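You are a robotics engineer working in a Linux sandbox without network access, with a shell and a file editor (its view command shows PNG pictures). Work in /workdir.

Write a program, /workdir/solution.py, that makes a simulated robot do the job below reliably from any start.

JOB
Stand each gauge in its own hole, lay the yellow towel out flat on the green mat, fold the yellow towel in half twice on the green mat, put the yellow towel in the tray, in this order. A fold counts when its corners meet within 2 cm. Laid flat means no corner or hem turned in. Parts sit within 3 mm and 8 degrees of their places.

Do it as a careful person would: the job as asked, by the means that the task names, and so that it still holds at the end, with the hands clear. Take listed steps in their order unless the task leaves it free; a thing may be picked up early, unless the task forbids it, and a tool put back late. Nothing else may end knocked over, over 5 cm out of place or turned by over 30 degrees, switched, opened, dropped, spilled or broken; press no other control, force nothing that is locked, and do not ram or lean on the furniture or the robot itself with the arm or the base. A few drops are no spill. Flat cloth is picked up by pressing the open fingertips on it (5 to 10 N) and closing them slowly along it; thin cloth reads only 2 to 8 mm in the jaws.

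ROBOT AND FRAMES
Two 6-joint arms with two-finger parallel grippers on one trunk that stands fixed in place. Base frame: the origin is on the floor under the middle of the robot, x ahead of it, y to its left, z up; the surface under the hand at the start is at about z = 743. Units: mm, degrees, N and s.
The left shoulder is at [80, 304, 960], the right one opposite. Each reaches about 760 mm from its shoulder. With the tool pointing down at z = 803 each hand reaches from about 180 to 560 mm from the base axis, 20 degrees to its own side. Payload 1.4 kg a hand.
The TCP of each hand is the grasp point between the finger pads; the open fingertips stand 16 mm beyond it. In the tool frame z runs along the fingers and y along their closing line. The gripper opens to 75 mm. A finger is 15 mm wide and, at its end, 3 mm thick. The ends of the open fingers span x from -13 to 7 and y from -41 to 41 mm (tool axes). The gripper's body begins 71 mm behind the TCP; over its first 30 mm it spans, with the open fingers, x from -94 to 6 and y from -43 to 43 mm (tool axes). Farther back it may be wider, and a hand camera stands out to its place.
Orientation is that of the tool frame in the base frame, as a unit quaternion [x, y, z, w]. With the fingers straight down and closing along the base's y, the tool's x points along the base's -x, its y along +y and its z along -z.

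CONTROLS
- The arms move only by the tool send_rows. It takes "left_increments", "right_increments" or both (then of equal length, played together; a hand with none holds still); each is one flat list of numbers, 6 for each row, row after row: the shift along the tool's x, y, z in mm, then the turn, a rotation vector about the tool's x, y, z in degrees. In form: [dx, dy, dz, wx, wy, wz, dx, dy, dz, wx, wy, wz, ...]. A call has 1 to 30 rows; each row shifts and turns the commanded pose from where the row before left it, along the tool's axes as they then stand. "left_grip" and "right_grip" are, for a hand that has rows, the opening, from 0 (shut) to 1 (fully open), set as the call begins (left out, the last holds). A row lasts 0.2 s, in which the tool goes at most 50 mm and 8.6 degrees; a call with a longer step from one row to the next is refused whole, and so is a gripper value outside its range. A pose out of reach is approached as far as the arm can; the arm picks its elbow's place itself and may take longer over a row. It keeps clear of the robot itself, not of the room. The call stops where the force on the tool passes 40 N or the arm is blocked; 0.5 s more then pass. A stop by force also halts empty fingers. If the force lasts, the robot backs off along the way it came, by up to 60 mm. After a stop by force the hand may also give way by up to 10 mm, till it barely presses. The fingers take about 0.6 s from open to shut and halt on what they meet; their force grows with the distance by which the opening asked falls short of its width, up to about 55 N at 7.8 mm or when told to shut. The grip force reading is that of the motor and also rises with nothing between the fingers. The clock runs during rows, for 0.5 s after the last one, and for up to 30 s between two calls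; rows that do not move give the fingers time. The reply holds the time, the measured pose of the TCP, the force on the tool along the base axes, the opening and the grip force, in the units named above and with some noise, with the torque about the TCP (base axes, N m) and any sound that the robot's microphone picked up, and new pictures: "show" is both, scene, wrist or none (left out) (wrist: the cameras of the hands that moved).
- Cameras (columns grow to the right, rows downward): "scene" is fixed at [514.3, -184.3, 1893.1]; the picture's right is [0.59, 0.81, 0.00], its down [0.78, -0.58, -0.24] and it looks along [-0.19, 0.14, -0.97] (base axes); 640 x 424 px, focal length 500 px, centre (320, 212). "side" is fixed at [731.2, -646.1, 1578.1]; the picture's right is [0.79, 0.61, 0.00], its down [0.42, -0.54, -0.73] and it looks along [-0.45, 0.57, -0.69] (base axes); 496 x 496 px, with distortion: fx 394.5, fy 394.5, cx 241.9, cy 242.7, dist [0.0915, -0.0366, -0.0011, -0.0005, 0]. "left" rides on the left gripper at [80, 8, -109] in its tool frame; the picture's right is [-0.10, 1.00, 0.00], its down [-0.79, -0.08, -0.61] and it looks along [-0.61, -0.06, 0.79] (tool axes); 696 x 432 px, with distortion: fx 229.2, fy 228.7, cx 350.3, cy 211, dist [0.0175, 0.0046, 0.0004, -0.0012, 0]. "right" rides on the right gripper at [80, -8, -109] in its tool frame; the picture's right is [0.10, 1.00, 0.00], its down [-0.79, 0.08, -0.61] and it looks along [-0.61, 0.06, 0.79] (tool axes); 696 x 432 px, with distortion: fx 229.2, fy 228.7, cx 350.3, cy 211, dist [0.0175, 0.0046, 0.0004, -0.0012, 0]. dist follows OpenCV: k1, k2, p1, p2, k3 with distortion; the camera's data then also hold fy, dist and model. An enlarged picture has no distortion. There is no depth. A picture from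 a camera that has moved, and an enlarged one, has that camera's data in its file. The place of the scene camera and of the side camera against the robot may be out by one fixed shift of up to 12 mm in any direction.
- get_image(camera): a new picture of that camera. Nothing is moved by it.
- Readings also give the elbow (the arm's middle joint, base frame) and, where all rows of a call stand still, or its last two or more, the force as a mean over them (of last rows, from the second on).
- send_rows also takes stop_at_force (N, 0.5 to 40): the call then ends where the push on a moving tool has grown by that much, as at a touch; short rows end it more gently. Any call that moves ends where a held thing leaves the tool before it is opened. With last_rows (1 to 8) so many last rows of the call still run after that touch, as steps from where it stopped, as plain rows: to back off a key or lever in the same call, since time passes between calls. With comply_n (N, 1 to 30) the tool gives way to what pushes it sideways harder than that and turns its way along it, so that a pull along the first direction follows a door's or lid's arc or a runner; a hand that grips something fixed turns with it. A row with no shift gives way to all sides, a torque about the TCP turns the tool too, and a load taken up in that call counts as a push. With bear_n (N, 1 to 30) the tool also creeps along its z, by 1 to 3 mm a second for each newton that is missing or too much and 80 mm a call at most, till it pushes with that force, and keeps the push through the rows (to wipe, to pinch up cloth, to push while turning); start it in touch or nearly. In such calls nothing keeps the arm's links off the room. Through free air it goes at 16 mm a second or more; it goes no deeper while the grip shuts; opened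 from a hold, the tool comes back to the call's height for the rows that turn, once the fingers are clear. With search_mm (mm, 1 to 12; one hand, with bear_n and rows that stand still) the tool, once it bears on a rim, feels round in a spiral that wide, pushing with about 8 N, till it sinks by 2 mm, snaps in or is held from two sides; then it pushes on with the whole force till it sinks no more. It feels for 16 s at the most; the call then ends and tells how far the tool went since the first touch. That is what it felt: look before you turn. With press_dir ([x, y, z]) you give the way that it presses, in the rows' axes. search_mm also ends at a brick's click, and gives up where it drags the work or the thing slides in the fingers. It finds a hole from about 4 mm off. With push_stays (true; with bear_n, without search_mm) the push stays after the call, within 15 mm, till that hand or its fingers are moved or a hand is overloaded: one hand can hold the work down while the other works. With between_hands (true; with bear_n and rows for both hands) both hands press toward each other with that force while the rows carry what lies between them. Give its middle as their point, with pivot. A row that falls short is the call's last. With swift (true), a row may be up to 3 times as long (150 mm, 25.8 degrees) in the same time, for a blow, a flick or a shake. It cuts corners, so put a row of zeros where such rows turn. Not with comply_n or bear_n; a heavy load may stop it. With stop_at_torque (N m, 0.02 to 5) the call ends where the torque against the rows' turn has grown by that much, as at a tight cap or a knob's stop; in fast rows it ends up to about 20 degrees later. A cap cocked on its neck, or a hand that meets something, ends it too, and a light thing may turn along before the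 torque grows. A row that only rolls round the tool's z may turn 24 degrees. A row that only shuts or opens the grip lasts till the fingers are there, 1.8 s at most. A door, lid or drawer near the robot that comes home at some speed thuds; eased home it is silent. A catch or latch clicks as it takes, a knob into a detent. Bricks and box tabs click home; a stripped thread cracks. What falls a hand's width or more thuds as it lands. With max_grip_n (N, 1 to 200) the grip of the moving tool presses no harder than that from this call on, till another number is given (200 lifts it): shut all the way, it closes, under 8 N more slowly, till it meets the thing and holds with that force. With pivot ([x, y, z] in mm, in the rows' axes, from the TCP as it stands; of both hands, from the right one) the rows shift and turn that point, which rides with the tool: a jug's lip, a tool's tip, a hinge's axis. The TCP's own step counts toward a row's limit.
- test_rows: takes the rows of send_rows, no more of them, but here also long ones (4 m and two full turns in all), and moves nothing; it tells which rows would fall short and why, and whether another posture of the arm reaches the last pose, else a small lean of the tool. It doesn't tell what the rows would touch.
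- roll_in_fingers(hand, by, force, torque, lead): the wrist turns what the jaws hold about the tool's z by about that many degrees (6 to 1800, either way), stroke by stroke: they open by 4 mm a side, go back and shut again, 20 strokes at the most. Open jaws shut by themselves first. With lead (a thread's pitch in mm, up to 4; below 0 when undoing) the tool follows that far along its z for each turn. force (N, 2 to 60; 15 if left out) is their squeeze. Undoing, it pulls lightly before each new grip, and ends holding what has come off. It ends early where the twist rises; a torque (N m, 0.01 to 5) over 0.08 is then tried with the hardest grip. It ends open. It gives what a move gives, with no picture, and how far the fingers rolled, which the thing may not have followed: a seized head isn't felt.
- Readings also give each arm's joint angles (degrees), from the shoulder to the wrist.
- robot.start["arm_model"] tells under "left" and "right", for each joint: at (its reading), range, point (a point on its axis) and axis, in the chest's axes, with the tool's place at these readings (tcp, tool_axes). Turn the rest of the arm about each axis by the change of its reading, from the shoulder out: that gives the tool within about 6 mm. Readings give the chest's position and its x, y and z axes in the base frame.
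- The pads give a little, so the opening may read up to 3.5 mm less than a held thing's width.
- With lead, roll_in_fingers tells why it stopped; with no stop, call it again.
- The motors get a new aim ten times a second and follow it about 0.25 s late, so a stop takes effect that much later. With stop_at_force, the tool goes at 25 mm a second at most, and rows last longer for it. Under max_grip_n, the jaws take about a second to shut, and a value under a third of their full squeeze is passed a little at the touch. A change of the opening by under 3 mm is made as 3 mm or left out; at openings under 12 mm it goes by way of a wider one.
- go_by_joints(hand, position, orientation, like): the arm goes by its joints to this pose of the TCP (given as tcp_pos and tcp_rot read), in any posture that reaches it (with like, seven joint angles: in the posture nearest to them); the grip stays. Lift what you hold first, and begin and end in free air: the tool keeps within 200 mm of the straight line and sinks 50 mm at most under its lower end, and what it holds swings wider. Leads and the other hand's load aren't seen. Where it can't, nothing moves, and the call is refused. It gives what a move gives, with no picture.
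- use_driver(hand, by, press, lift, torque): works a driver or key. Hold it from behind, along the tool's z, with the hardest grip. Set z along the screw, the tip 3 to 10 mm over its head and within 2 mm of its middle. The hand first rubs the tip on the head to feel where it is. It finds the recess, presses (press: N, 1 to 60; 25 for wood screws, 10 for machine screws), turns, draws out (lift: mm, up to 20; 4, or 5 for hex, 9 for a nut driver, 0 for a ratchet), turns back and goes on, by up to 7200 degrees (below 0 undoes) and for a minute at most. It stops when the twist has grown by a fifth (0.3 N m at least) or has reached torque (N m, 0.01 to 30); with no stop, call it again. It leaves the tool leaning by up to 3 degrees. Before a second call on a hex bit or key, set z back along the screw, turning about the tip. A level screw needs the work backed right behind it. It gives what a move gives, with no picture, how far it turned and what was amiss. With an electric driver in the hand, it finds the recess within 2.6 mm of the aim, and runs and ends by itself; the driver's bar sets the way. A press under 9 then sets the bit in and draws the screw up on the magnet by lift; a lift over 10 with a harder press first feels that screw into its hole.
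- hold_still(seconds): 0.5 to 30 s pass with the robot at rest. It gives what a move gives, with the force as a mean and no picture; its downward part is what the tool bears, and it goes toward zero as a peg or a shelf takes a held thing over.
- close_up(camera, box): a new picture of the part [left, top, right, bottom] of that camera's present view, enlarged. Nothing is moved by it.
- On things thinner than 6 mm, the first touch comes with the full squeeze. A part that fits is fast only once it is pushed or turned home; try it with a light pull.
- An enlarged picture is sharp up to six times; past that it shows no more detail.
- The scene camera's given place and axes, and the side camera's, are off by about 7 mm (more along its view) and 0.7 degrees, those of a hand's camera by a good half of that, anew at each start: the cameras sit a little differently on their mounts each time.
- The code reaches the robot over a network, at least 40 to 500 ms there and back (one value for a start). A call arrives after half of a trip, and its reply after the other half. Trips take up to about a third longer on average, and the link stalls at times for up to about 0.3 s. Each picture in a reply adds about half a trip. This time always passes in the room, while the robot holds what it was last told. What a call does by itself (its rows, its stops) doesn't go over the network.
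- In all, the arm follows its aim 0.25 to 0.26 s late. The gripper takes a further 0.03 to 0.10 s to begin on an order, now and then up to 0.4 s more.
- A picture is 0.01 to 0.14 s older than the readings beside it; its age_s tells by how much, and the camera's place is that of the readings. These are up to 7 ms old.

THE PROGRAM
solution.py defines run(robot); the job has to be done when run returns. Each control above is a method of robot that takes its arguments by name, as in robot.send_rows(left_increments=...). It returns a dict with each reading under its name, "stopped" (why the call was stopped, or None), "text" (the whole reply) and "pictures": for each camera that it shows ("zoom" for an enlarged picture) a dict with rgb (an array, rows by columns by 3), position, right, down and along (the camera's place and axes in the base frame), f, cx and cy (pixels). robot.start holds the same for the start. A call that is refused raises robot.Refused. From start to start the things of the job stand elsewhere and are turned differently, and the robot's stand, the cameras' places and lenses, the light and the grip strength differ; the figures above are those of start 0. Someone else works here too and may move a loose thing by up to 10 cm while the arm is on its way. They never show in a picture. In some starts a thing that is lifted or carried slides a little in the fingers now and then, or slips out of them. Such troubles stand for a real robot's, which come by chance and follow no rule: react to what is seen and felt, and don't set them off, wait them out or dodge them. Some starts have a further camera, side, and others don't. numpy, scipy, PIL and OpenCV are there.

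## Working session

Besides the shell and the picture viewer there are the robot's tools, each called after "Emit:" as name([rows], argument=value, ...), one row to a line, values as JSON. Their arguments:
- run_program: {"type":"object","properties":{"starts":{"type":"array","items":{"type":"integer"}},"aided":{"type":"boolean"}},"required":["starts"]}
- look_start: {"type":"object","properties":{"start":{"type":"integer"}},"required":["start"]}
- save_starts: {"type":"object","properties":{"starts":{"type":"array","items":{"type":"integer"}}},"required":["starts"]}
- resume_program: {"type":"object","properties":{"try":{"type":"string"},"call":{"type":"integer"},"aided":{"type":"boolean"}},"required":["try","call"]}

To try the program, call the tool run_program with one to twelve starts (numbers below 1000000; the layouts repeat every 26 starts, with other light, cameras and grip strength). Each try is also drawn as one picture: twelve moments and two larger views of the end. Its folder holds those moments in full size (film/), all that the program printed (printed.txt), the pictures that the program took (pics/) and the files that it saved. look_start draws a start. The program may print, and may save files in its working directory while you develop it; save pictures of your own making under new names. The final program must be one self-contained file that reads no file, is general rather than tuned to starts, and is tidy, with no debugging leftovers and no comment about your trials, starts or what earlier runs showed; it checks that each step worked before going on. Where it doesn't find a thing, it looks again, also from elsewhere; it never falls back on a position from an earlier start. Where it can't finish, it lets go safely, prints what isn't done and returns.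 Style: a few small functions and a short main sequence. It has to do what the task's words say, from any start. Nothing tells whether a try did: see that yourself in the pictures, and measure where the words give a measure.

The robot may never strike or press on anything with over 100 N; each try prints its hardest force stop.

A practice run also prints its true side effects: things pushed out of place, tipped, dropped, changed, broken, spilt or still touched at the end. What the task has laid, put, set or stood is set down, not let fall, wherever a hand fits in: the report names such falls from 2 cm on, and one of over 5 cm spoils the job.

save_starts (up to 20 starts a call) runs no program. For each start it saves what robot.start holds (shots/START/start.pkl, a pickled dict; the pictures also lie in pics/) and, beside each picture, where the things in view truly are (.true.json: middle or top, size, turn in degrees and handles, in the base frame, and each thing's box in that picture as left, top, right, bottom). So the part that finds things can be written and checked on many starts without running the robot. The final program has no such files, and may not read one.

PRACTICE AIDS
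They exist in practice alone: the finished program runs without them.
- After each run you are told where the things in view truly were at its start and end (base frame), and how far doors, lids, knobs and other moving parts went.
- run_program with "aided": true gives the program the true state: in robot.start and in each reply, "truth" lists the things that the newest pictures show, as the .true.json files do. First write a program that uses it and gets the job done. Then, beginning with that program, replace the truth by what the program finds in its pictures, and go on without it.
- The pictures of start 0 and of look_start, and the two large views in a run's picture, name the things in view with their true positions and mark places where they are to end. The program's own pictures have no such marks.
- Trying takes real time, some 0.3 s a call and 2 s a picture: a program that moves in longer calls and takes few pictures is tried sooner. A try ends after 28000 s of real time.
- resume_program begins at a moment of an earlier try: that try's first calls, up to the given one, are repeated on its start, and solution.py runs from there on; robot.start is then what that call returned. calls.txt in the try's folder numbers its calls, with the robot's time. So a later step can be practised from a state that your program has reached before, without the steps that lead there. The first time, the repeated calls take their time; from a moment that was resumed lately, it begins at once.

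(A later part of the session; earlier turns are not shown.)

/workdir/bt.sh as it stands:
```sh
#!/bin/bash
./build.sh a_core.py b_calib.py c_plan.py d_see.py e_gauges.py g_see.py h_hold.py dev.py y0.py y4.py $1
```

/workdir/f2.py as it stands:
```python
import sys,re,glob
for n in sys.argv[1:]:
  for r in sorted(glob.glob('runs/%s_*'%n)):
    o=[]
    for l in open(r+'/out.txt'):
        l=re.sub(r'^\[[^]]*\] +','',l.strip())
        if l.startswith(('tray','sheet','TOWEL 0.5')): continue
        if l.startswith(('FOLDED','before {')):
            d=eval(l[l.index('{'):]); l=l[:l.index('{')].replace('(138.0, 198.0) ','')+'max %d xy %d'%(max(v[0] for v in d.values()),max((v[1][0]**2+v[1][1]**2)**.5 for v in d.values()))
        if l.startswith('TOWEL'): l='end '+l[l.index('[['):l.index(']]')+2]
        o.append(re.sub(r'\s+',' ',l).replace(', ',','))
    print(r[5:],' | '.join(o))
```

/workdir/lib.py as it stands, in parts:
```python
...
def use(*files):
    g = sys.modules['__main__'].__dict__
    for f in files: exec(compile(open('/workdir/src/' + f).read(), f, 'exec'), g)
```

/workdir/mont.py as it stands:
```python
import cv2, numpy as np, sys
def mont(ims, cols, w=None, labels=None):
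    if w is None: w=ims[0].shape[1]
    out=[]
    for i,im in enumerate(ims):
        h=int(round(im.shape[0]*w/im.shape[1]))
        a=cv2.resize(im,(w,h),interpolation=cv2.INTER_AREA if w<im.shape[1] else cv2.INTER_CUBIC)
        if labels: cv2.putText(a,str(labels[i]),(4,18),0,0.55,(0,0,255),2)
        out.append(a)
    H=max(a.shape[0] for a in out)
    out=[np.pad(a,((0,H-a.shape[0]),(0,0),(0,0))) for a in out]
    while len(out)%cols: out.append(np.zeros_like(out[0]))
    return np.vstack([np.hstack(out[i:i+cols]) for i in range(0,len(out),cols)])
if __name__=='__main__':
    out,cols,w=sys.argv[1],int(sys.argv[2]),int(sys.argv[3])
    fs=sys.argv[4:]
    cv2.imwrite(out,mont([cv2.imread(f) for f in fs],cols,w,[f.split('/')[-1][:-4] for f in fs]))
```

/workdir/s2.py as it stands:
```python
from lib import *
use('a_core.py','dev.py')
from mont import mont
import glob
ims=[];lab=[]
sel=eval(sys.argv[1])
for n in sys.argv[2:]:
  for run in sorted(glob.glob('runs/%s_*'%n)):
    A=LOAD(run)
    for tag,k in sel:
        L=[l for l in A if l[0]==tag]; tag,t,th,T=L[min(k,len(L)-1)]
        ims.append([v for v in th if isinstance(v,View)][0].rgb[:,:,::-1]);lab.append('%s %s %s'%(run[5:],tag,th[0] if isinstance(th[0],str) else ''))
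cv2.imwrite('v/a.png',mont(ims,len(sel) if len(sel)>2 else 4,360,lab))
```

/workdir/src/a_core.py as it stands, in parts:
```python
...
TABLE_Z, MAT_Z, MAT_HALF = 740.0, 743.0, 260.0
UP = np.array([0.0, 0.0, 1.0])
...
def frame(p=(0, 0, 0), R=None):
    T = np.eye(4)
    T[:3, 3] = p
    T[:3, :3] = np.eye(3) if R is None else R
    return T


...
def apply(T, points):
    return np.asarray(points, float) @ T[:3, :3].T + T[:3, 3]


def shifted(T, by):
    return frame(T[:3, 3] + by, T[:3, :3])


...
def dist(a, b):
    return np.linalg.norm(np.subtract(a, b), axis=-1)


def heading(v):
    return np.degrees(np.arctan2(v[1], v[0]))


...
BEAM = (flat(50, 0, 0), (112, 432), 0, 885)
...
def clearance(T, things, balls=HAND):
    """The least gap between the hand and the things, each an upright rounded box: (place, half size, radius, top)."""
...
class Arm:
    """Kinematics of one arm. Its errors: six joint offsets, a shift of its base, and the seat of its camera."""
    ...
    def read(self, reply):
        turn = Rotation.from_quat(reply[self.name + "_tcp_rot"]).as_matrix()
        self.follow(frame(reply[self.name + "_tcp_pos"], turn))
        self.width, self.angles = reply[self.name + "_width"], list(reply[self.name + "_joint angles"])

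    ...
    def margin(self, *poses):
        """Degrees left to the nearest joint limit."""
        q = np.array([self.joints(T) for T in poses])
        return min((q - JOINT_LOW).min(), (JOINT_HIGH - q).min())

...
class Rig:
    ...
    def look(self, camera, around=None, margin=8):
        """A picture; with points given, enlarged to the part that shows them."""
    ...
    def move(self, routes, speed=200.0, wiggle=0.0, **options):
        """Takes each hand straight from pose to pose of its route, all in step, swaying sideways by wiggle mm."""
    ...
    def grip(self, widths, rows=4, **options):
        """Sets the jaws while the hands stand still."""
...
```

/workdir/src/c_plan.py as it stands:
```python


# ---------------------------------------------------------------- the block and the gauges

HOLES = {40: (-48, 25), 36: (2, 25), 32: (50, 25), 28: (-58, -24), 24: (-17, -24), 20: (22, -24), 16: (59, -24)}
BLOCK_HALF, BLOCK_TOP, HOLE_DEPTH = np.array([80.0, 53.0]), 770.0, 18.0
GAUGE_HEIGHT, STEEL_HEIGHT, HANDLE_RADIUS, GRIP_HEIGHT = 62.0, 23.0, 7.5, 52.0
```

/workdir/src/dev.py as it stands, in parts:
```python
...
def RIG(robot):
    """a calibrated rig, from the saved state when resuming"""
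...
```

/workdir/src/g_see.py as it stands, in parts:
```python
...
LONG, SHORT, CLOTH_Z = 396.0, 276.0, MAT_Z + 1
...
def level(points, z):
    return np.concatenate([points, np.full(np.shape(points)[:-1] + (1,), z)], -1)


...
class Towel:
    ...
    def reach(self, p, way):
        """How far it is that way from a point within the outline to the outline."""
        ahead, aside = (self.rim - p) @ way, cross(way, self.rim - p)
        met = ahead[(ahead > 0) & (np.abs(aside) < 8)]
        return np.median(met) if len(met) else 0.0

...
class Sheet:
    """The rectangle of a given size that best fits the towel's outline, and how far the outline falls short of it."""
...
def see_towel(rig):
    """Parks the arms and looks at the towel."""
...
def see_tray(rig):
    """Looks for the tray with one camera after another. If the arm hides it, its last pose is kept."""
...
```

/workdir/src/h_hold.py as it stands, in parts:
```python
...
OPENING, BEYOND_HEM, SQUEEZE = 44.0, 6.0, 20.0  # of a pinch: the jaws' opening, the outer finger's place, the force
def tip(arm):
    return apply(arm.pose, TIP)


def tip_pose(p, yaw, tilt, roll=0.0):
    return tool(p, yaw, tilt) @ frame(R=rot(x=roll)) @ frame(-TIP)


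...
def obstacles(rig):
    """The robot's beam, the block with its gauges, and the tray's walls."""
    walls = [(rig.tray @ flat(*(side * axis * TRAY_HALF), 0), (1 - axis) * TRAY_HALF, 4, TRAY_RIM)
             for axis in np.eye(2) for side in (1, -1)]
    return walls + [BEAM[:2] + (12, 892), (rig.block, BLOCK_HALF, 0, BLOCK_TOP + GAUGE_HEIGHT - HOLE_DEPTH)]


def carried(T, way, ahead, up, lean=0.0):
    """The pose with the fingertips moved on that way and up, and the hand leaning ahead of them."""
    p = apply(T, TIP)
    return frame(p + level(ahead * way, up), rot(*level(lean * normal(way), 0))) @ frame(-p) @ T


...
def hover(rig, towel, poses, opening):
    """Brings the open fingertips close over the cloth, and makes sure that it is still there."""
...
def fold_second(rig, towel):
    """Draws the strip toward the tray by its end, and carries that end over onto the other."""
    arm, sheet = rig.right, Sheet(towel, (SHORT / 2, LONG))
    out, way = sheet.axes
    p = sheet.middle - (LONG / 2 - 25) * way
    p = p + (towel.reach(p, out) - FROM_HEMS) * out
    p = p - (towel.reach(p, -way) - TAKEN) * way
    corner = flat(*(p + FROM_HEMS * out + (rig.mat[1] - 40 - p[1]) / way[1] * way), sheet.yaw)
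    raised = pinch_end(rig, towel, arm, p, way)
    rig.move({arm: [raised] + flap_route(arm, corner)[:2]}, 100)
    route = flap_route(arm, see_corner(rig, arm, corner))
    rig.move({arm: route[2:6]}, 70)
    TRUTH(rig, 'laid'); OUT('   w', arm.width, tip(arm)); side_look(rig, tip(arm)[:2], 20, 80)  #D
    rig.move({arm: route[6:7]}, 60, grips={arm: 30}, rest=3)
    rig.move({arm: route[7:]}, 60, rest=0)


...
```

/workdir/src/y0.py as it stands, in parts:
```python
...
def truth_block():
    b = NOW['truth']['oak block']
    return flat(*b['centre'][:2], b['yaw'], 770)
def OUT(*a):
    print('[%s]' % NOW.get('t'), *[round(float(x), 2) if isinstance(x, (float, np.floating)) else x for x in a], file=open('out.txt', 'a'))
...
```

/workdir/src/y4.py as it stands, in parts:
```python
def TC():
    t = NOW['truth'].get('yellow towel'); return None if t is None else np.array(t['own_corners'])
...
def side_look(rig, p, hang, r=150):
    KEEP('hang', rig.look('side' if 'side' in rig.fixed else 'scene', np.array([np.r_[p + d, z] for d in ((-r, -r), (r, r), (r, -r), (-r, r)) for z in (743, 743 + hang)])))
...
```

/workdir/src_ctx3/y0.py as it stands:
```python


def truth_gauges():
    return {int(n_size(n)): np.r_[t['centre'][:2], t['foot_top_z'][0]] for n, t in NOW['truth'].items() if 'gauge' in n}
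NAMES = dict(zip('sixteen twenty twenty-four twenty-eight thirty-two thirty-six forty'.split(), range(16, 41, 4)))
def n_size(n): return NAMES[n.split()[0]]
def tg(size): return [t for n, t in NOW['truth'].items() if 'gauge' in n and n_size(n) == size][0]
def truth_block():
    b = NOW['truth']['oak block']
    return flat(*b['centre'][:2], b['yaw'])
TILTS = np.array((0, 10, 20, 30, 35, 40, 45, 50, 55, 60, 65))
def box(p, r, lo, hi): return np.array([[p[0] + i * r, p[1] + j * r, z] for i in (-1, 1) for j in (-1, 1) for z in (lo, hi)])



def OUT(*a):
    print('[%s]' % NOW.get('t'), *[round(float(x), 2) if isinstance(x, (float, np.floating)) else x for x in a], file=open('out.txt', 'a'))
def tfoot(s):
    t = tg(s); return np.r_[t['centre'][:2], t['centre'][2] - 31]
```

```bash
cd /workdir && for r in 088_start8 089_start8 090_start5; do echo $r; grep -v -e tray -e TOWEL runs/$r/out.txt | cut -c1-200; done; cat t71.py; for k in 0 1 2 3 4 5 7 8 9 10 11 12; do python3 - <<E
import pickle
r=pickle.load(open('state/$k.pkl','rb'))['rest']; print($k, r['mat'].round(0), list(r['fixed']), end=' | ')
E
done
```

```text
088_start8
[6 247s] SCOOP 40 40 margin 35.75 edge [ 428. -235.] [[500, -38, 769], [501, -39, 759], [500, -56, 746], [496, -53, 745]]
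[12 258s]  at [ 429.2 -244.5  741.2]
[14 260s]  pushed [[500, -37, 768], [501, -38, 759], [500, -56, 746], [496, -53, 745]]
[14 260s]  at [ 437.7 -222.4  742. ]
[20 268s] SCOOP 28 40 margin 25.07 edge [ 430.2 -230.6] [[501, -36, 767], [501, -38, 759], [500, -56, 746], [496, -53, 745]]
[26 279s]  at [ 433.5 -240.3  742.8]
[28 282s]  pushed [[502, -33, 764], [500, -36, 759], [500, -55, 747], [496, -51, 745]]
[28 282s]  at [ 438.8 -214.5  741.8]
[34 289s] SCOOP 22 40 margin 20.15 edge [ 431.7 -227.3] [[501, -32, 764], [500, -35, 759], [500, -54, 746], [496, -51, 745]]
[40 302s]  at [ 431.6 -235.3  752. ]
[42 304s]  pushed [[501, -29, 764], [500, -32, 759], [500, -51, 747], [495, -47, 745]]
[42 304s]  at [ 434.3 -210.7  741.7]
[48 312s] SCOOP 22 240 margin 20.19 edge [ 434.1 -223.1] [[501, -29, 764], [500, -32, 759], [499, -51, 746], [495, -47, 745]]
[54 325s]  at [ 435.5 -231.3  750.1]
[56 327s]  pushed [[500, -24, 764], [499, -28, 759], [499, -46, 747], [495, -43, 745]]
[56 327s]  at [ 436.3 -207.5  742. ]
089_start8
[6 208s] SCOOP b 35 margin 8.92 -1.93 [[467, -225, 744], [464, -218, 746]]
[13 221s]   glide [ 0.3 -0.6  0. ] [0. 0. 0.] -0.42
[15 229s]   glide [ 0.9  1.7 -0. ] [ 3.  -0.7  0. ] 0.52
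[16 229s]  pushed [[489, -216, 744], [485, -209, 746]]
[21 235s]  lifted 2.8 2.5 [[490, -209, 838], [489, -204, 835]]
[28 247s] SCOOP a 35 margin 19.32 -4.99 [[482, -243, 744], [483, -234, 746]]
[37 264s]   glide [-5.3  2.6  0. ] [-16.3  25.3   0. ] -2.88
[38 264s]  pushed [[482, -240, 744], [483, -232, 746]]
[43 270s]  lifted 2.5 2.5 [[483, -226, 831], [480, -224, 838]]
[50 283s] SCOOP b 28 margin 20.11 -16.87 [[473, -260, 744], [474, -253, 746]]
[59 302s]   glide [-4.4  2.1 -0. ] [-17.4   5.9   0. ] 11.22
[62 312s]   glide [-1.5 -1.4 -0. ] [-6.4  9.1  0. ] 11.98
[63 312s]  pushed [[473, -260, 744], [471, -253, 746]]
[69 320s]  lifted 1.9 1.9 [[479, -259, 744], [468, -241, 827]]
[76 332s] SCOOP a 25 margin 5.74 -21.42 [[480, -258, 744], [460, -256, 746]]
[85 352s]   glide [-1.6 -0.4 -0. ] [-9.6 18.8  0. ] 13.37
[86 352s]  pushed [[480, -258, 744], [460, -256, 746]]
[92 359s]  lifted 0.0 0.0 [[480, -258, 744], [460, -256, 746]]
090_start5
[6 191s] SCOOP a 25 margin 23.69 -18.55 [[460, -215, 744], [461, -217, 745]]
[15 211s]   glide [-5.6 -0.9  0. ] [-17.7  17.2   0. ] -2.4
[16 211s]  pushed [[461, -200, 744], [460, -197, 747]]
[21 218s]  lifted 2.0 2.0 [[460, -213, 745], [434, -204, 808]]
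[28 231s] SCOOP b 40 margin 8.2 8.45 [[461, -213, 745], [449, -219, 744]]
from lib import *
use('a_core.py','b_calib.py','c_plan.py','d_see.py','e_gauges.py','g_see.py','h_hold.py','dev.py')
import pickle
st=pickle.load(open('shots/5/start.pkl','rb'))
arm=Arm('right',st)
def spat(p,yaw,e,turn,gap=30):
    return tool(p,yaw,90-e)@frame(R=rot(z=turn))@frame(-TIP)@frame((0,0,0))
for turn in (90,-90):
 for e in (12,20,30):
  print('turn',turn,'elev',e, 'camera side', spat((0,0,0),0,e,turn)[:3,0].round(1))
  for y in (-250,-150,-50,50):
    print('  ',y,[(x,int(arm.margin(spat((x,y,762),0,e,turn))),int(clearance(spat((x,y,762),0,e,turn),[BEAM]))) for x in (380,420,460,500,560)])
print(arm.joints(spat((420,-50,762),0,20,90)),arm.joints(spat((420,-50,762),0,20,-90)))
0 [456.  -0.   0.] ['scene', 'side'] | 1 [506. -50.  -0.] ['scene', 'side'] | 2 [ 456. -100.    0.] ['scene', 'side'] | 3 [556. -50.   0.] ['scene', 'side'] | 4 [556. -51.  -0.] ['scene', 'side'] | 5 [507. -50.   0.] ['scene', 'side'] | 7 [557.  51.   0.] ['scene', 'side'] | 8 [506. -50.  -0.] ['scene', 'side'] | 9 [507. -49.   0.] ['scene', 'side'] | 10 [ 457. -101.   -0.] ['scene', 'side'] | 11 [508. -51.   0.] ['scene', 'side'] | 12 [ 556. -101.    0.] ['scene', 'side'] | 
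```

```bash
cd /workdir && cat > t80.py <<'E'
from lib import *
use('a_core.py','b_calib.py','c_plan.py','d_see.py','e_gauges.py','g_see.py','h_hold.py','dev.py')
import pickle
st=pickle.load(open('shots/5/start.pkl','rb'))
arm=Arm('right',st)
way=np.array([0,-1.])
for up in (10,120,190,235):
  print('up',up)
  for y in (-350,-250,-150,-50,50,100):
    print('  y',y,[(x,[int(arm.margin(carried(tip_pose((x,y,743),0,0),way,0,up,l))) for l in (10,25,40,55)]) for x in (360,410,460)])
print('tray')
for way,yaw in (((-1,0),-90),((-1,0),90),((1,0),-90),((1,0),90)):
  way=np.array(way,float)
  for tx,ty in ((370,-385),(370,-535),(420,-435),(470,-335),(470,-535)):
    o=[]
    for ahead,up in ((-122,235),(-60,170),(100,8)):
        o.append([(int(min(arm.margin(T),clearance(T,[BEAM])))) for l in (-20,0,20,40,55) for T in [carried(tip_pose((tx,ty,743),yaw,0),way,ahead,up,l)]])
    print(way,yaw,tx,ty,o)
E
python3 t80.py
```

```text
up 10
  y -350 [(360, [49, 42, 31, 15]), (410, [42, 35, 25, 8]), (460, [34, 27, 15, -5])]
  y -250 [(360, [54, 53, 46, 34]), (410, [47, 46, 42, 32]), (460, [38, 38, 33, 23])]
  y -150 [(360, [54, 55, 46, 31]), (410, [47, 53, 46, 31]), (460, [38, 44, 46, 31])]
  y -50 [(360, [51, 62, 49, 34]), (410, [43, 56, 48, 33]), (460, [31, 44, 47, 32])]
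  y 50 [(360, [42, 61, 53, 40]), (410, [26, 46, 52, 39]), (460, [-20, 23, 40, 37])]
  y 100 [(360, [28, 50, 56, 44]), (410, [-6, 32, 49, 42]), (460, [-44, -1, 28, 40])]
up 120
  y -350 [(360, [27, 21, 12, 0]), (410, [22, 16, 7, -6]), (460, [14, 8, -1, -20])]
  y -250 [(360, [31, 31, 28, 21]), (410, [26, 26, 23, 16]), (460, [19, 19, 16, 8])]
  y -150 [(360, [32, 39, 44, 31]), (410, [27, 33, 38, 31]), (460, [18, 25, 30, 31])]
  y -50 [(360, [30, 43, 49, 34]), (410, [23, 36, 48, 33]), (460, [12, 27, 39, 32])]
  y 50 [(360, [22, 42, 53, 40]), (410, [8, 33, 52, 39]), (460, [-37, 7, 33, 37])]
  y 100 [(360, [12, 38, 56, 44]), (410, [-30, 20, 44, 42]), (460, [-61, -26, 20, 40])]
up 190
  y -350 [(360, [12, 7, 0, -12]), (410, [7, 2, -6, -19]), (460, [-1, -8, -20, -36])]
  y -250 [(360, [16, 16, 14, 7]), (410, [11, 12, 9, 3]), (460, [3, 4, 2, -4])]
  y -150 [(360, [17, 24, 29, 31]), (410, [12, 19, 24, 27]), (460, [2, 10, 16, 19])]
  y -50 [(360, [15, 28, 41, 34]), (410, [7, 22, 34, 33]), (460, [-20, 11, 25, 32])]
  y 50 [(360, [5, 27, 47, 40]), (410, [-26, 18, 39, 39]), (460, [-57, -25, 20, 37])]
  y 100 [(360, [-23, 23, 47, 44]), (410, [-50, -7, 33, 42]), (460, [-81, -44, 0, 33])]
up 235
  y -350 [(360, [2, -2, -10, -21]), (410, [-3, -8, -17, -29]), (460, [-18, -26, -32, -40])]
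  y -250 [(360, [6, 6, 4, -1]), (410, [1, 1, 0, -5]), (460, [-10, -8, -9, -14])]
  y -150 [(360, [7, 14, 19, 22]), (410, [1, 8, 14, 17]), (460, [-17, -1, 5, 10])]
  y -50 [(360, [5, 18, 31, 34]), (410, [-5, 11, 25, 33]), (460, [-37, -7, 15, 30])]
  y 50 [(360, [-16, 17, 37, 40]), (410, [-43, 1, 29, 39]), (460, [-74, -41, 2, 33])]
  y 100 [(360, [-40, 11, 37, 44]), (410, [-67, -29, 22, 42]), (460, [-98, -60, -25, 24])]
tray
[-1.  0.] -90 370 -385 [[-65, -14, 25, 43, 41], [-15, 15, 43, 38, 23], [40, 29, 12, -39, -45]]
[-1.  0.] -90 370 -535 [[-110, -56, 10, 46, 50], [-44, 2, 32, 57, 45], [32, 52, 44, 25, 10]]
[-1.  0.] -90 420 -435 [[-116, -55, 15, 46, 43], [-45, 4, 38, 50, 39], [31, 47, 29, 16, 5]]
[-1.  0.] -90 470 -335 [[-140, -73, 10, 34, 33], [-65, -1, 36, 36, 34], [28, 40, 26, 8, -1]]
[-1.  0.] -90 470 -535 [[-193, -125, -57, 21, 48], [-118, -57, 18, 55, 52], [14, 42, 58, 44, 38]]
[-1.  0.] 90 370 -385 [[-53, -7, 20, 20, 21], [-11, 17, 19, 19, 15], [18, 15, 1, -39, -166]]
[-1.  0.] 90 370 -535 [[-78, -24, 0, 1, 5], [-24, 0, -3, -3, 0], [-6, -15, -24, -31, -34]]
[-1.  0.] 90 420 -435 [[-97, -37, 14, 15, 17], [-31, 10, 12, 13, 15], [11, 7, 3, -3, -36]]
[-1.  0.] 90 470 -335 [[-135, -68, 14, 27, 27], [-60, 1, 27, 27, 27], [27, 28, 22, 4, -15]]
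[-1.  0.] 90 470 -535 [[-161, -93, -25, 6, 10], [-86, -25, 2, 3, 7], [0, -5, -9, -10, -7]]
[1. 0.] -90 370 -385 [[19, 6, -7, -22, -32], [39, 22, 3, -16, -31], [45, 40, 3, -59, -101]]
[1. 0.] -90 370 -535 [[18, 5, -10, -28, -45], [35, 17, -3, -30, -50], [59, 26, -44, -105, -149]]
[1. 0.] -90 420 -435 [[24, 7, -11, -30, -45], [41, 19, -4, -32, -54], [49, 27, -49, -114, -160]]
[1. 0.] -90 470 -335 [[28, 7, -14, -36, -56], [41, 18, -8, -46, -55], [35, 14, -71, -142, -191]]
[1. 0.] -90 470 -535 [[20, -1, -36, -50, -69], [33, 6, -32, -75, -103], [22, -54, -124, -196, -246]]
[1. 0.] 90 370 -385 [[10, 4, -8, -21, -30], [15, 17, 3, -14, -28], [20, 20, 8, -47, -89]]
[1. 0.] 90 370 -535 [[-28, -19, -9, -22, -34], [-17, -10, -3, -19, -36], [0, 1, -6, -72, -115]]
[1. 0.] 90 420 -435 [[0, 5, -10, -27, -39], [6, 9, -1, -24, -45], [14, 15, -30, -95, -141]]
[1. 0.] 90 470 -335 [[28, 7, -13, -35, -52], [28, 19, -7, -47, -55], [27, 19, -66, -137, -185]]
[1. 0.] 90 470 -535 [[-12, -7, -17, -52, -60], [-5, -2, -15, -44, -69], [4, -22, -92, -163, -213]]
```

```bash
cd /workdir && sed -i 's/(rig.mat\[1\] - 40 - p\[1\])/(rig.mat[1] + 5 - p[1])/' src/h_hold.py && cat > src/z20.py <<'E'

def POP():
    L = open('/workdir/queue.txt').read().splitlines(); open('/workdir/queue.txt', 'w').write('\n'.join(L[1:]))
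    return eval(L[0])
P = dict(gap=36, depth=20, lean=50, drag=45)
def M(tag, rig):
    rig.look('scene'); C = TC()
    OUT(tag, 'max', int(dist(C[:, None], C).max()), (C - C.mean(0) * (1, 1, 0) - (0, 0, 744)).astype(int).tolist(), C.mean(0)[:2].astype(int), rig.right.width)
def at_fold(p, way, up, lean):
    """way points out of the fold"""
    return carried(tip_pose(level(p, MAT_Z), heading(way) + 90, 0), way, 0, up, lean)
def scoop(rig, towel):
    arm, sheet = rig.right, Sheet(towel, (SHORT / 2, LONG / 2)); way = -sheet.axes[1]
    edge = sheet.middle + towel.reach(sheet.middle, way) * way
    route = [at_fold(edge + d * way, way, up, P['lean']) @ frame((0, P['gap'] / 2 + 3, 0)) for d, up in ((12, 6), (10, 1), (-P['depth'], 0.5))]
    OUT('SCOOP', edge, arm.margin(*route), min(clearance(T, obstacles(rig)) for T in route))
    hover(rig, towel, {arm: route[0]}, P['gap'])
    rig.move({arm: route[:2]}, 40, rest=1); a = apply(arm.pose, (3, -P['gap'] / 2 - 3, 16))
    rig.move({arm: route[2:]}, 40, pressing=True); b = apply(arm.pose, (3, -P['gap'] / 2 - 3, 16))
    OUT(' low', a - level(edge, 743), b - level(edge, 743)); side_look(rig, tip(arm)[:2], 20, 60)
    rig.grip({arm: 0}, 5, max_grip_n=SQUEEZE); M(' clamped', rig)
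    return edge, way
def course(end, way, hang, last):
    start = -hang - P['drag']
    c = ((start, hang + 45, 40), (start, hang + 25, 40), (start + 18, hang - 3, 40), (start + P['drag'] + 18, hang - 20, 35), (0, 9, last))
    return [at_fold(end + a * way, way, up, lean) for a, up, lean in c]
def lay(rig, end, way, last, edge, w0):
    arm = rig.right; hang = LONG / 2 - 18
    route = course(end, way, hang, last)
    OUT(' margin', arm.margin(*route), min(clearance(T, obstacles(rig)) for T in route))
    rig.move({arm: [at_fold(edge - 30 * w0, w0, 40, 45), at_fold(edge - 130 * w0, w0, hang + 45, 40)]}, 80, rest=3)
    M(' hung', rig); side_look(rig, tip(arm)[:2], 230, 70)
    if dist(w0, way) > 0.5: rig.move({arm: [shifted(arm.pose, 20 * UP), shifted(route[0], 20 * UP)]}, 120, rest=4)
    rig.move({arm: route[:1]}, 80, rest=4)
    rig.move({arm: route[1:]}, 70); M(' laid', rig)
    rig.grip({arm: 22}, 2)
    rig.move({arm: [route[-1] @ frame((0, 0, -25)), shifted(route[-1] @ frame((0, 0, -35)), 60 * UP)]}, 60, rest=0)
def main(robot):
    q = POP(); P.update(q); rig = RIG(robot); rig.block = truth_block(); rig.tray = None
    see_tray(rig)
    for step in P['do']:
        towel = see_towel(rig); M('NOW', rig)
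        if step == 'f': fold_second(rig, towel); continue
        edge, way = scoop(rig, towel)
        if step == 'h': lay(rig, np.r_[edge[0], rig.mat[1] - 175], way, 45, edge, way)
        else: T = see_tray(rig); lay(rig, T[:2, 3] - 90 * T[:2, 0], -T[:2, 0], 25, edge, way)
    see_towel(rig); M('END', rig)
E
./bt.sh z20.py; printf "dict(do='fhht')\ndict(do='fhht')\ndict(do='fhht')\n" > queue.txt
```

```text
(no output)
```

Emit:
resume_program(try="054_start5", call=90, aided=true)

```text
start 5: the program ran to its end; ended at 361 s after 89 calls; force stops 0; side effects: none; picture: runs/091_start5/film.png
truly, at the start (base frame, mm): oak block middle [611.0, 345.0, 755.0], turned 42.0 degrees; sixteen millimetre gauge middle [448.0, 433.0, 771.0], turned -42.0 degrees; twenty millimetre gauge middle [328.0, 221.0, 771.0], turned 70.0 degrees; twenty-four millimetre gauge middle [300.0, 270.0, 771.0], turned -142.0 degrees; twenty-eight millimetre gauge middle [396.0, 407.0, 771.0], turned -97.0 degrees; thirty-two millimetre gauge middle [401.0, 265.0, 771.0], turned -100.0 degrees; thirty-six millimetre gauge middle [371.0, 339.0, 771.0], turned 86.0 degrees; forty millimetre gauge middle [374.0, 499.0, 771.0], turned -69.0 degrees; yellow towel middle [331.0, -192.0, 763.0], its own corners [[317.0, -240.0, 744.0], [427.0, -219.0, 773.0], [438.0, -172.0, 744.0], [235.0, -97.0, 743.0]], 27% lying open; green mat top [505.0, -50.0, 743.0], turned -90.0 degrees; tray top [420.0, -435.0, 744.0], turned -90.0 degrees; tray middle [420.0, -435.0, 755.0], turned -90.0 degrees
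truly, at the end (base frame, mm): oak block middle [611.0, 345.0, 755.0], turned 42.0 degrees; sixteen millimetre gauge middle [448.0, 433.0, 771.0], turned -42.0 degrees; twenty millimetre gauge middle [328.0, 221.0, 771.0], turned 70.0 degrees; twenty-four millimetre gauge middle [300.0, 270.0, 771.0], turned -142.0 degrees; twenty-eight millimetre gauge middle [396.0, 407.0, 771.0], turned -97.0 degrees; thirty-two millimetre gauge middle [401.0, 265.0, 771.0], turned -100.0 degrees; thirty-six millimetre gauge middle [371.0, 339.0, 771.0], turned 86.0 degrees; forty millimetre gauge middle [374.0, 499.0, 771.0], turned -69.0 degrees; yellow towel middle [442.0, -416.0, 759.0], its own corners [[447.0, -533.0, 745.0], [565.0, -430.0, 764.0], [536.0, -367.0, 745.0], [499.0, -443.0, 771.0]], 33% lying open; green mat top [505.0, -50.0, 743.0], turned -90.0 degrees; tray top [420.0, -435.0, 744.0], turned -90.0 degrees; tray middle [420.0, -435.0, 755.0], turned -90.0 degrees
real 392 cpu 3
```

Emit:
resume_program(try="054_start8", call=102, aided=true)

```text
start 8: the program ran to its end; ended at 338 s after 74 calls; force stops 1, the hardest at 40 N; side effects: none; picture: runs/092_start8/film.png
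truly, at the start (base frame, mm): oak block middle [532.0, 297.0, 755.0], turned -72.0 degrees; sixteen millimetre gauge middle [416.0, 358.0, 771.0], turned -154.0 degrees; twenty millimetre gauge middle [356.0, 326.0, 771.0], turned -8.0 degrees; twenty-four millimetre gauge middle [359.0, 259.0, 771.0], turned -20.0 degrees; twenty-eight millimetre gauge middle [295.0, 363.0, 771.0], turned 137.0 degrees; thirty-two millimetre gauge middle [416.0, 302.0, 771.0], turned 71.0 degrees; thirty-six millimetre gauge middle [380.0, 416.0, 771.0], turned 33.0 degrees; forty millimetre gauge middle [601.0, 451.0, 771.0], turned -25.0 degrees; yellow towel middle [364.0, -148.0, 764.0], its own corners [[345.0, -200.0, 744.0], [413.0, -244.0, 757.0], [444.0, -191.0, 744.0], [337.0, 3.0, 744.0]], 27% lying open; green mat top [505.0, -50.0, 743.0], turned -90.0 degrees; tray top [420.0, -435.0, 744.0], turned -90.0 degrees
truly, at the end (base frame, mm): oak block middle [532.0, 297.0, 755.0], turned -72.0 degrees; sixteen millimetre gauge middle [416.0, 358.0, 771.0], turned -154.0 degrees; twenty millimetre gauge middle [356.0, 326.0, 771.0], turned -8.0 degrees; twenty-four millimetre gauge middle [359.0, 259.0, 771.0], turned -20.0 degrees; twenty-eight millimetre gauge middle [295.0, 363.0, 771.0], turned 137.0 degrees; thirty-two millimetre gauge middle [416.0, 302.0, 771.0], turned 71.0 degrees; thirty-six millimetre gauge middle [380.0, 416.0, 771.0], turned 33.0 degrees; forty millimetre gauge middle [601.0, 451.0, 771.0], turned -25.0 degrees; yellow towel middle [417.0, -146.0, 747.0], its own corners [[487.0, -56.0, 752.0], [477.0, -52.0, 753.0], [408.0, -32.0, 752.0], [415.0, -34.0, 751.0]], 31% lying open; green mat top [505.0, -50.0, 743.0], turned -90.0 degrees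; tray top [420.0, -435.0, 744.0], turned -90.0 degrees; tray middle [420.0, -435.0, 755.0], turned -90.0 degrees
[74 338s] STOPPED stopped in row 8 (right hand): the force on the tool passed its limit at 40 N (the readings are from after the stop); the commanded pose is now the measured one
CRASH Failed('stopped in row 8 (right hand): the force on the tool passed its limit at 40 N (the readings are from after the stop); the commanded pose is no [('scoop', 2037), ('move', 418), ('play', 391)]
real 266 cpu 3
```

```bash
cd /workdir; for r in 091_start5 092_start8; do echo $r; grep -v -e tray -e TOWEL -e ' corner' runs/$r/out.txt | cut -c1-200; done; python3 s2.py "[('towel',1),('hang',1),('hang',2),('towel',2)]" 091 092
```

```text
091_start5
[7 191s] NOW max 391 [[-1, -193, 0], [0, -195, 1], [2, 193, 9], [-1, 195, 9]] [461 -21] 23.5
[7 191s]  end 46.93 83.93
[15 207s]  swept 2.6
[15 207s]  lean (35, 15)
[17 212s]  lean (40, 30)
[19 218s]  laid [[430, -89, 795], [451, -87, 787], [472, -39, 753], [468, -36, 753]]
[19 218s]    w 2.6 [411.8 -73.  754.9]
[26 232s] NOW max 29 [[8, -15, 5], [-1, -2, 18], [-1, 6, 8], [-5, 10, 9]] [474 -45] 29.7
[26 232s] SCOOP [ 407.9 -238.6] 36.5 3.73
[31 245s]  low [ -2.3 -10.9   0.4] [ 1.9 18.5 -0.6]
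[34 248s]  clamped max 29 [[8, -15, 5], [-1, -1, 18], [-1, 6, 8], [-5, 10, 9]] [474 -45] 9.5
[34 248s]  margin 29.08 7.76
[36 253s]  hung max 110 [[41, -4, 81], [-28, 25, 0], [-28, 0, 0], [15, -21, 29]] [ 458 -107] 9.2
[40 264s]  laid max 119 [[48, -23, 0], [-54, 37, 0], [-6, -29, 0], [11, 14, 10]] [430 -63] 9.2
[46 272s] NOW max 118 [[48, -23, 0], [-53, 37, 0], [-5, -30, 0], [11, 16, 10]] [429 -63] 22.2
[46 272s] SCOOP [ 415.5 -243.7] 37.6 3.6
[51 285s]  low [ -1.6 -10.3  -0.2] [ 1.8 17.7 -0.3]
[54 289s]  clamped max 119 [[49, -23, 0], [-54, 37, 0], [-6, -29, 0], [11, 16, 10]] [430 -63] 2.2
[54 289s]  margin 28.76 7.43
[56 294s]  hung max 147 [[53, -22, 71], [-56, 46, 0], [-15, -23, 0], [17, -1, 33]] [425 -86] 2.2
[60 305s]  laid max 146 [[63, -16, 0], [-66, 50, 0], [6, -46, 0], [-4, 12, 32]] [434 -65] 2.2
[66 314s] NOW max 148 [[65, -16, 0], [-66, 50, 0], [6, -47, 0], [-4, 12, 32]] [434 -64] 22.2
[66 314s] SCOOP [ 437.2 -249.5] 9.17 3.6
[71 326s]  low [  1.  -10.2   0.7] [-3.6 15.8  0.7]
[74 329s]  clamped max 148 [[65, -16, 0], [-66, 50, 0], [6, -47, 0], [-4, 12, 32]] [434 -64] 2.4
[75 329s]  margin 28.05 3.77
[77 335s]  hung max 171 [[62, -12, 99], [-69, 38, 0], [34, -26, 3], [-27, 0, 34]] [432 -85] 2.2
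[83 353s]  laid max 187 [[-64, -89, 1], [53, 13, 20], [24, 76, 1], [-13, 0, 27]] [ 511 -443] 2.4
[89 360s] END max 188 [[-64, -89, 1], [53, 13, 20], [24, 76, 1], [-12, 0, 27]] [ 511 -443] 22.4
092_start8
[7 208s] NOW max 392 [[5, -197, 0], [2, -190, 2], [-2, 192, 11], [-4, 194, 7]] [461 -27] 23.6
[7 208s]  end 48.26 77.84
[15 222s]  swept 10.8
[16 223s]  hard 8.1
[16 223s]  lean (35, 15)
[18 228s]  lean (45, 30)
[20 234s]  laid [[455, -93, 791], [463, -83, 791], [477, -50, 755], [474, -48, 752]]
[20 234s]    w 4.7 [421.3 -88.6 755.1]
[27 247s] NOW max 17 [[3, -3, 19], [0, -7, 16], [0, 4, 7], [-4, 6, 6]] [479 -53] 30.4
[27 247s] SCOOP [ 424.1 -247.2] 28.26 3.6
[32 258s]  low [  0.4 -12.1   2.3] [ 0.1 13.   0.2]
[35 262s]  clamped max 18 [[3, -2, 19], [0, -6, 16], [0, 3, 6], [-4, 6, 5]] [479 -51] 3.7
[35 262s]  margin 26.37 8.49
[37 267s]  hung max 67 [[26, 0, 65], [18, 5, 61], [-27, 3, 25], [-16, -8, 26]] [ 460 -108] 3.7
[41 277s]  laid max 77 [[34, -13, 18], [27, -17, 14], [-36, 18, 10], [-25, 11, 8]] [459 -46] 3.7
[47 285s] NOW max 76 [[33, -12, 18], [27, -17, 14], [-35, 18, 9], [-24, 12, 8]] [458 -46] 21.7
[47 285s] SCOOP [ 436.8 -242.8] 3.78 5.23
[52 296s]  low [ 2.4 -9.3 -0.6] [-7.3 16.5  0.9]
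[55 300s]  clamped max 73 [[32, -12, 17], [26, -16, 13], [-34, 17, 9], [-23, 11, 8]] [458 -45] 4.0
[55 300s]  margin 14.01 14.72
[57 305s]  hung max 70 [[25, 0, 77], [18, 6, 71], [-27, 2, 31], [-15, -7, 29]] [ 448 -104] 4.0
[61 315s]  laid max 82 [[40, -12, 8], [30, -8, 9], [-38, 11, 8], [-31, 9, 7]] [446 -43] 4.3
[67 323s] NOW max 82 [[40, -12, 8], [30, -8, 9], [-38, 11, 8], [-31, 9, 7]] [446 -43] 22.3
[67 323s] SCOOP [ 450.6 -244.5] -21.47 7.76
```

View /workdir/v/a.png

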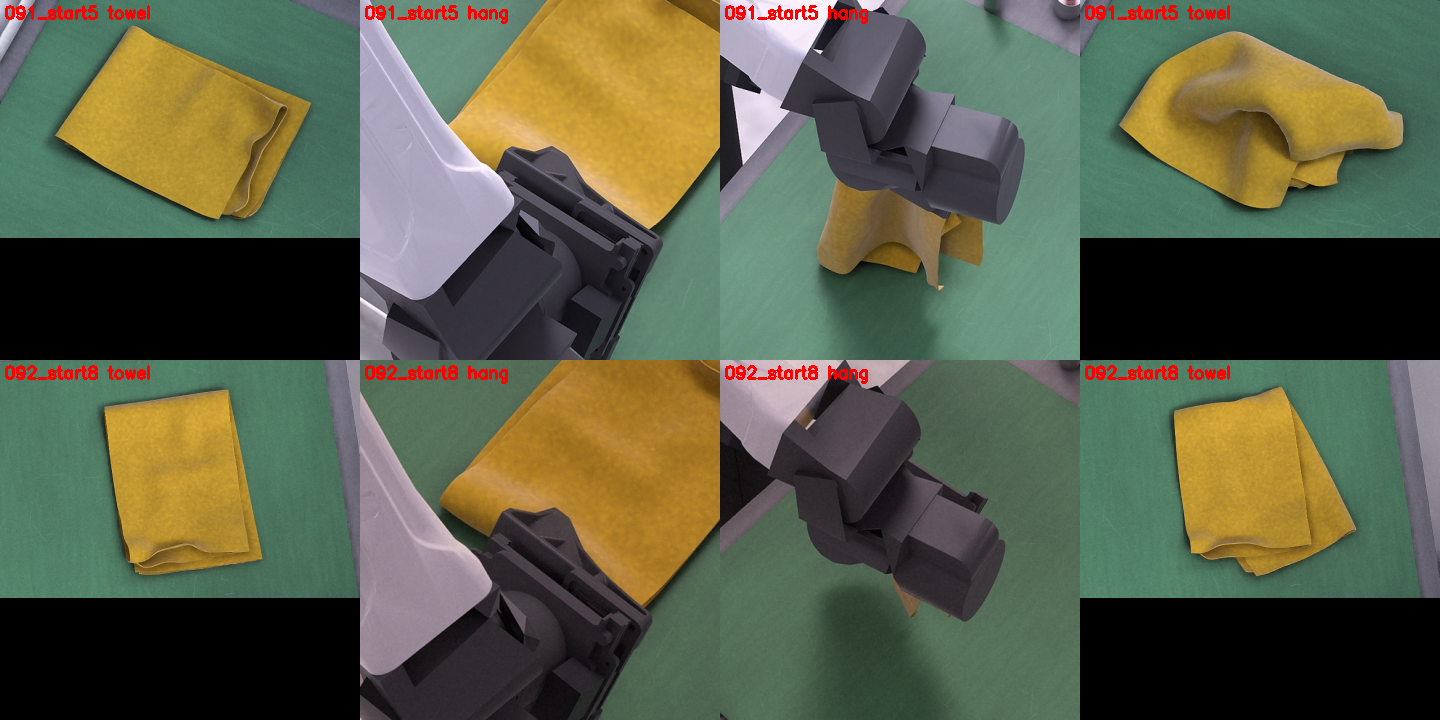

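```bash
cd /workdir && for s in 5 8 7 11 3; do grep -B3 -m1 'DONE FLAT' runs/054_start$s/out.txt | grep -e TOWEL | tail -1| cut -c1-150; grep -A9 -m1 'DONE FLAT' runs/054_start$s/out.txt | grep -e pinched -e hanging -e laid -e TOWEL | cut -c1-120; done; for r in 063 064 072 073 074 083 084 085 086 087; do python3 f2.py $r | tr '|' '\n' | grep -e '^ w' -e swept -e end -e lean | head -5 | tr '\n' '|' | cut -c1-330; echo $r; done
```

```text
[69 140s] TOWEL 0.99 0.98 [[284, -212, 744], [553, -215, 744], [557, 170, 747], [291, 179, 744]] [269, 385, 266, 391]
[79 161s]  pinched [[303, -215, 744], [535, -216, 744], [539, 174, 744], [312, 180, 744]]
[84 168s]  hanging [[515, -215, 788], [513, -212, 795], [524, 174, 794], [511, 173, 794]]
[86 173s]  laid [[460, -215, 744], [461, -217, 745], [464, 172, 753], [460, 174, 753]]
[82 162s] TOWEL 1.0 0.99 [[292, -226, 744], [556, -212, 744], [554, 169, 749], [285, 162, 744]] [264, 381, 269, 388]
[91 180s]  pinched [[311, -226, 744], [541, -217, 744], [540, 171, 748], [309, 165, 744]]
[96 186s]  hanging [[508, -221, 786], [520, -214, 796], [524, 171, 797], [506, 164, 794]]
[98 192s]  laid [[467, -225, 744], [464, -218, 746], [460, 165, 755], [457, 167, 751]]
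[101 184s] TOWEL 0.99 0.99 [[315, -186, 747], [584, -185, 744], [572, 204, 744], [302, 197, 744]] [269, 389, 270, 383]
[110 203s]  pinched [[340, -193, 745], [571, -185, 744], [554, 208, 744], [323, 200, 744]]
[115 209s]  hanging [[500, -179, 788], [513, -182, 799], [506, 205, 792], [503, 205, 792]]
[117 215s]  laid [[467, -186, 744], [469, -190, 744], [458, 200, 755], [454, 202, 754]]
[110 237s] TOWEL 1.0 1.0 [[560, 173, 753], [289, 155, 744], [310, -235, 744], [584, -215, 744]] [271, 390, 274, 388]
[119 259s]  pinched [[545, 175, 750], [310, 160, 744], [330, -236, 744], [564, -217, 744]]
[124 266s]  hanging [[514, 173, 796], [489, 167, 788], [510, -222, 786], [518, -212, 798]]
[126 272s]  laid [[451, 168, 751], [452, 166, 744], [473, -227, 744], [474, -218, 744]]
[186 412s] TOWEL 1.01 1.0 [[338, -235, 744], [611, -216, 744], [585, 175, 744], [312, 160, 744]] [273, 391, 273, 395]
[195 433s]  pinched [[358, -234, 744], [593, -217, 744], [565, 177, 744], [332, 162, 744]]
[200 441s]  hanging [[518, -223, 787], [535, -219, 795], [500, 171, 792], [501, 166, 789]]
[202 447s]  laid [[475, -228, 745], [474, -230, 745], [453, 162, 753], [450, 163, 753]]
 w 2.6 | w 2.6 | w 2.6 | end [[477,-83,749],[470,-62,760],[474,-50,751],[472,-46,752]] |
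063
 w 5.6 | w 5.0 | w 5.3 | end [[500,-38,769],[501,-39,759],[500,-56,746],[496,-53,745]] |
064
072_start5 PARAMS lean=55 | w 2.6 [ 399.9 -135.7 755.5] | w 29.7 [ 402.9 -145. 766.9] | end [[486,-221,744],[444,-105,757],[465,-108,752],[460,-104,753]] |
072
073_start8 PARAMS lean=55 | w 4.3 [ 421.6 -147.6 754.8] | w 30.4 [ 422.1 -158. 765.4] | end [[482,-121,757],[478,-119,758],[479,-114,749],[475,-111,749]] |
073
074_start7 PARAMS lean=55 | w 3.6 [400.1 -33.2 756.1] | w 29.7 [400.7 -42.6 766.8] | end [[460,-15,761],[462,-12,763],[452,-12,746],[450,-10,745]] |
074
 end 46.93 83.93 | swept 11.2 | lean (40,15) | lean (40,15) | w 2.9 [ 413.8 -113.9 755.3] |
083
 end 48.26 77.84 | swept 11.2 | lean (45,15) | lean (40,15) | w 2.8 [ 422.7 -123.2 754.8] |
084
 end 43.21 17.36 | swept 3.2 | lean (30,30) | lean (10,30) | w 3.1 [418.1 -16.4 756.1] |
085
 end 39.13 76.46 | swept 5.3 | lean (40,15) | lean (40,15) | w 5.3 [ 420.4 -122. 755. ] |
086
 end 46.05 72.22 | swept 6.5 | lean (45,15) | lean (40,15) | w 3.0 [ 409.8 -114.9 755.3] |
087
```

```bash
cd /workdir && python3 s2.py "[('corner',0),('hang',0),('towel',0)]" 091 092 && ls runs/091_start5/ runs/091_start5/pics | head -30
```

```text
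runs/091_start5/:
calls.txt
film
film.png
log.pkl
moves.pkl
out.txt
pics
printed.txt
solution.py

runs/091_start5/pics:
115_scene.json
115_scene.png
119_zoom.json
119_zoom.png
120_zoom.json
120_zoom.png
121_scene.json
121_scene.png
124_zoom.json
124_zoom.png
132_zoom.json
132_zoom.png
135_scene.json
135_scene.png
136_zoom.json
136_zoom.png
141_zoom.json
141_zoom.png
```

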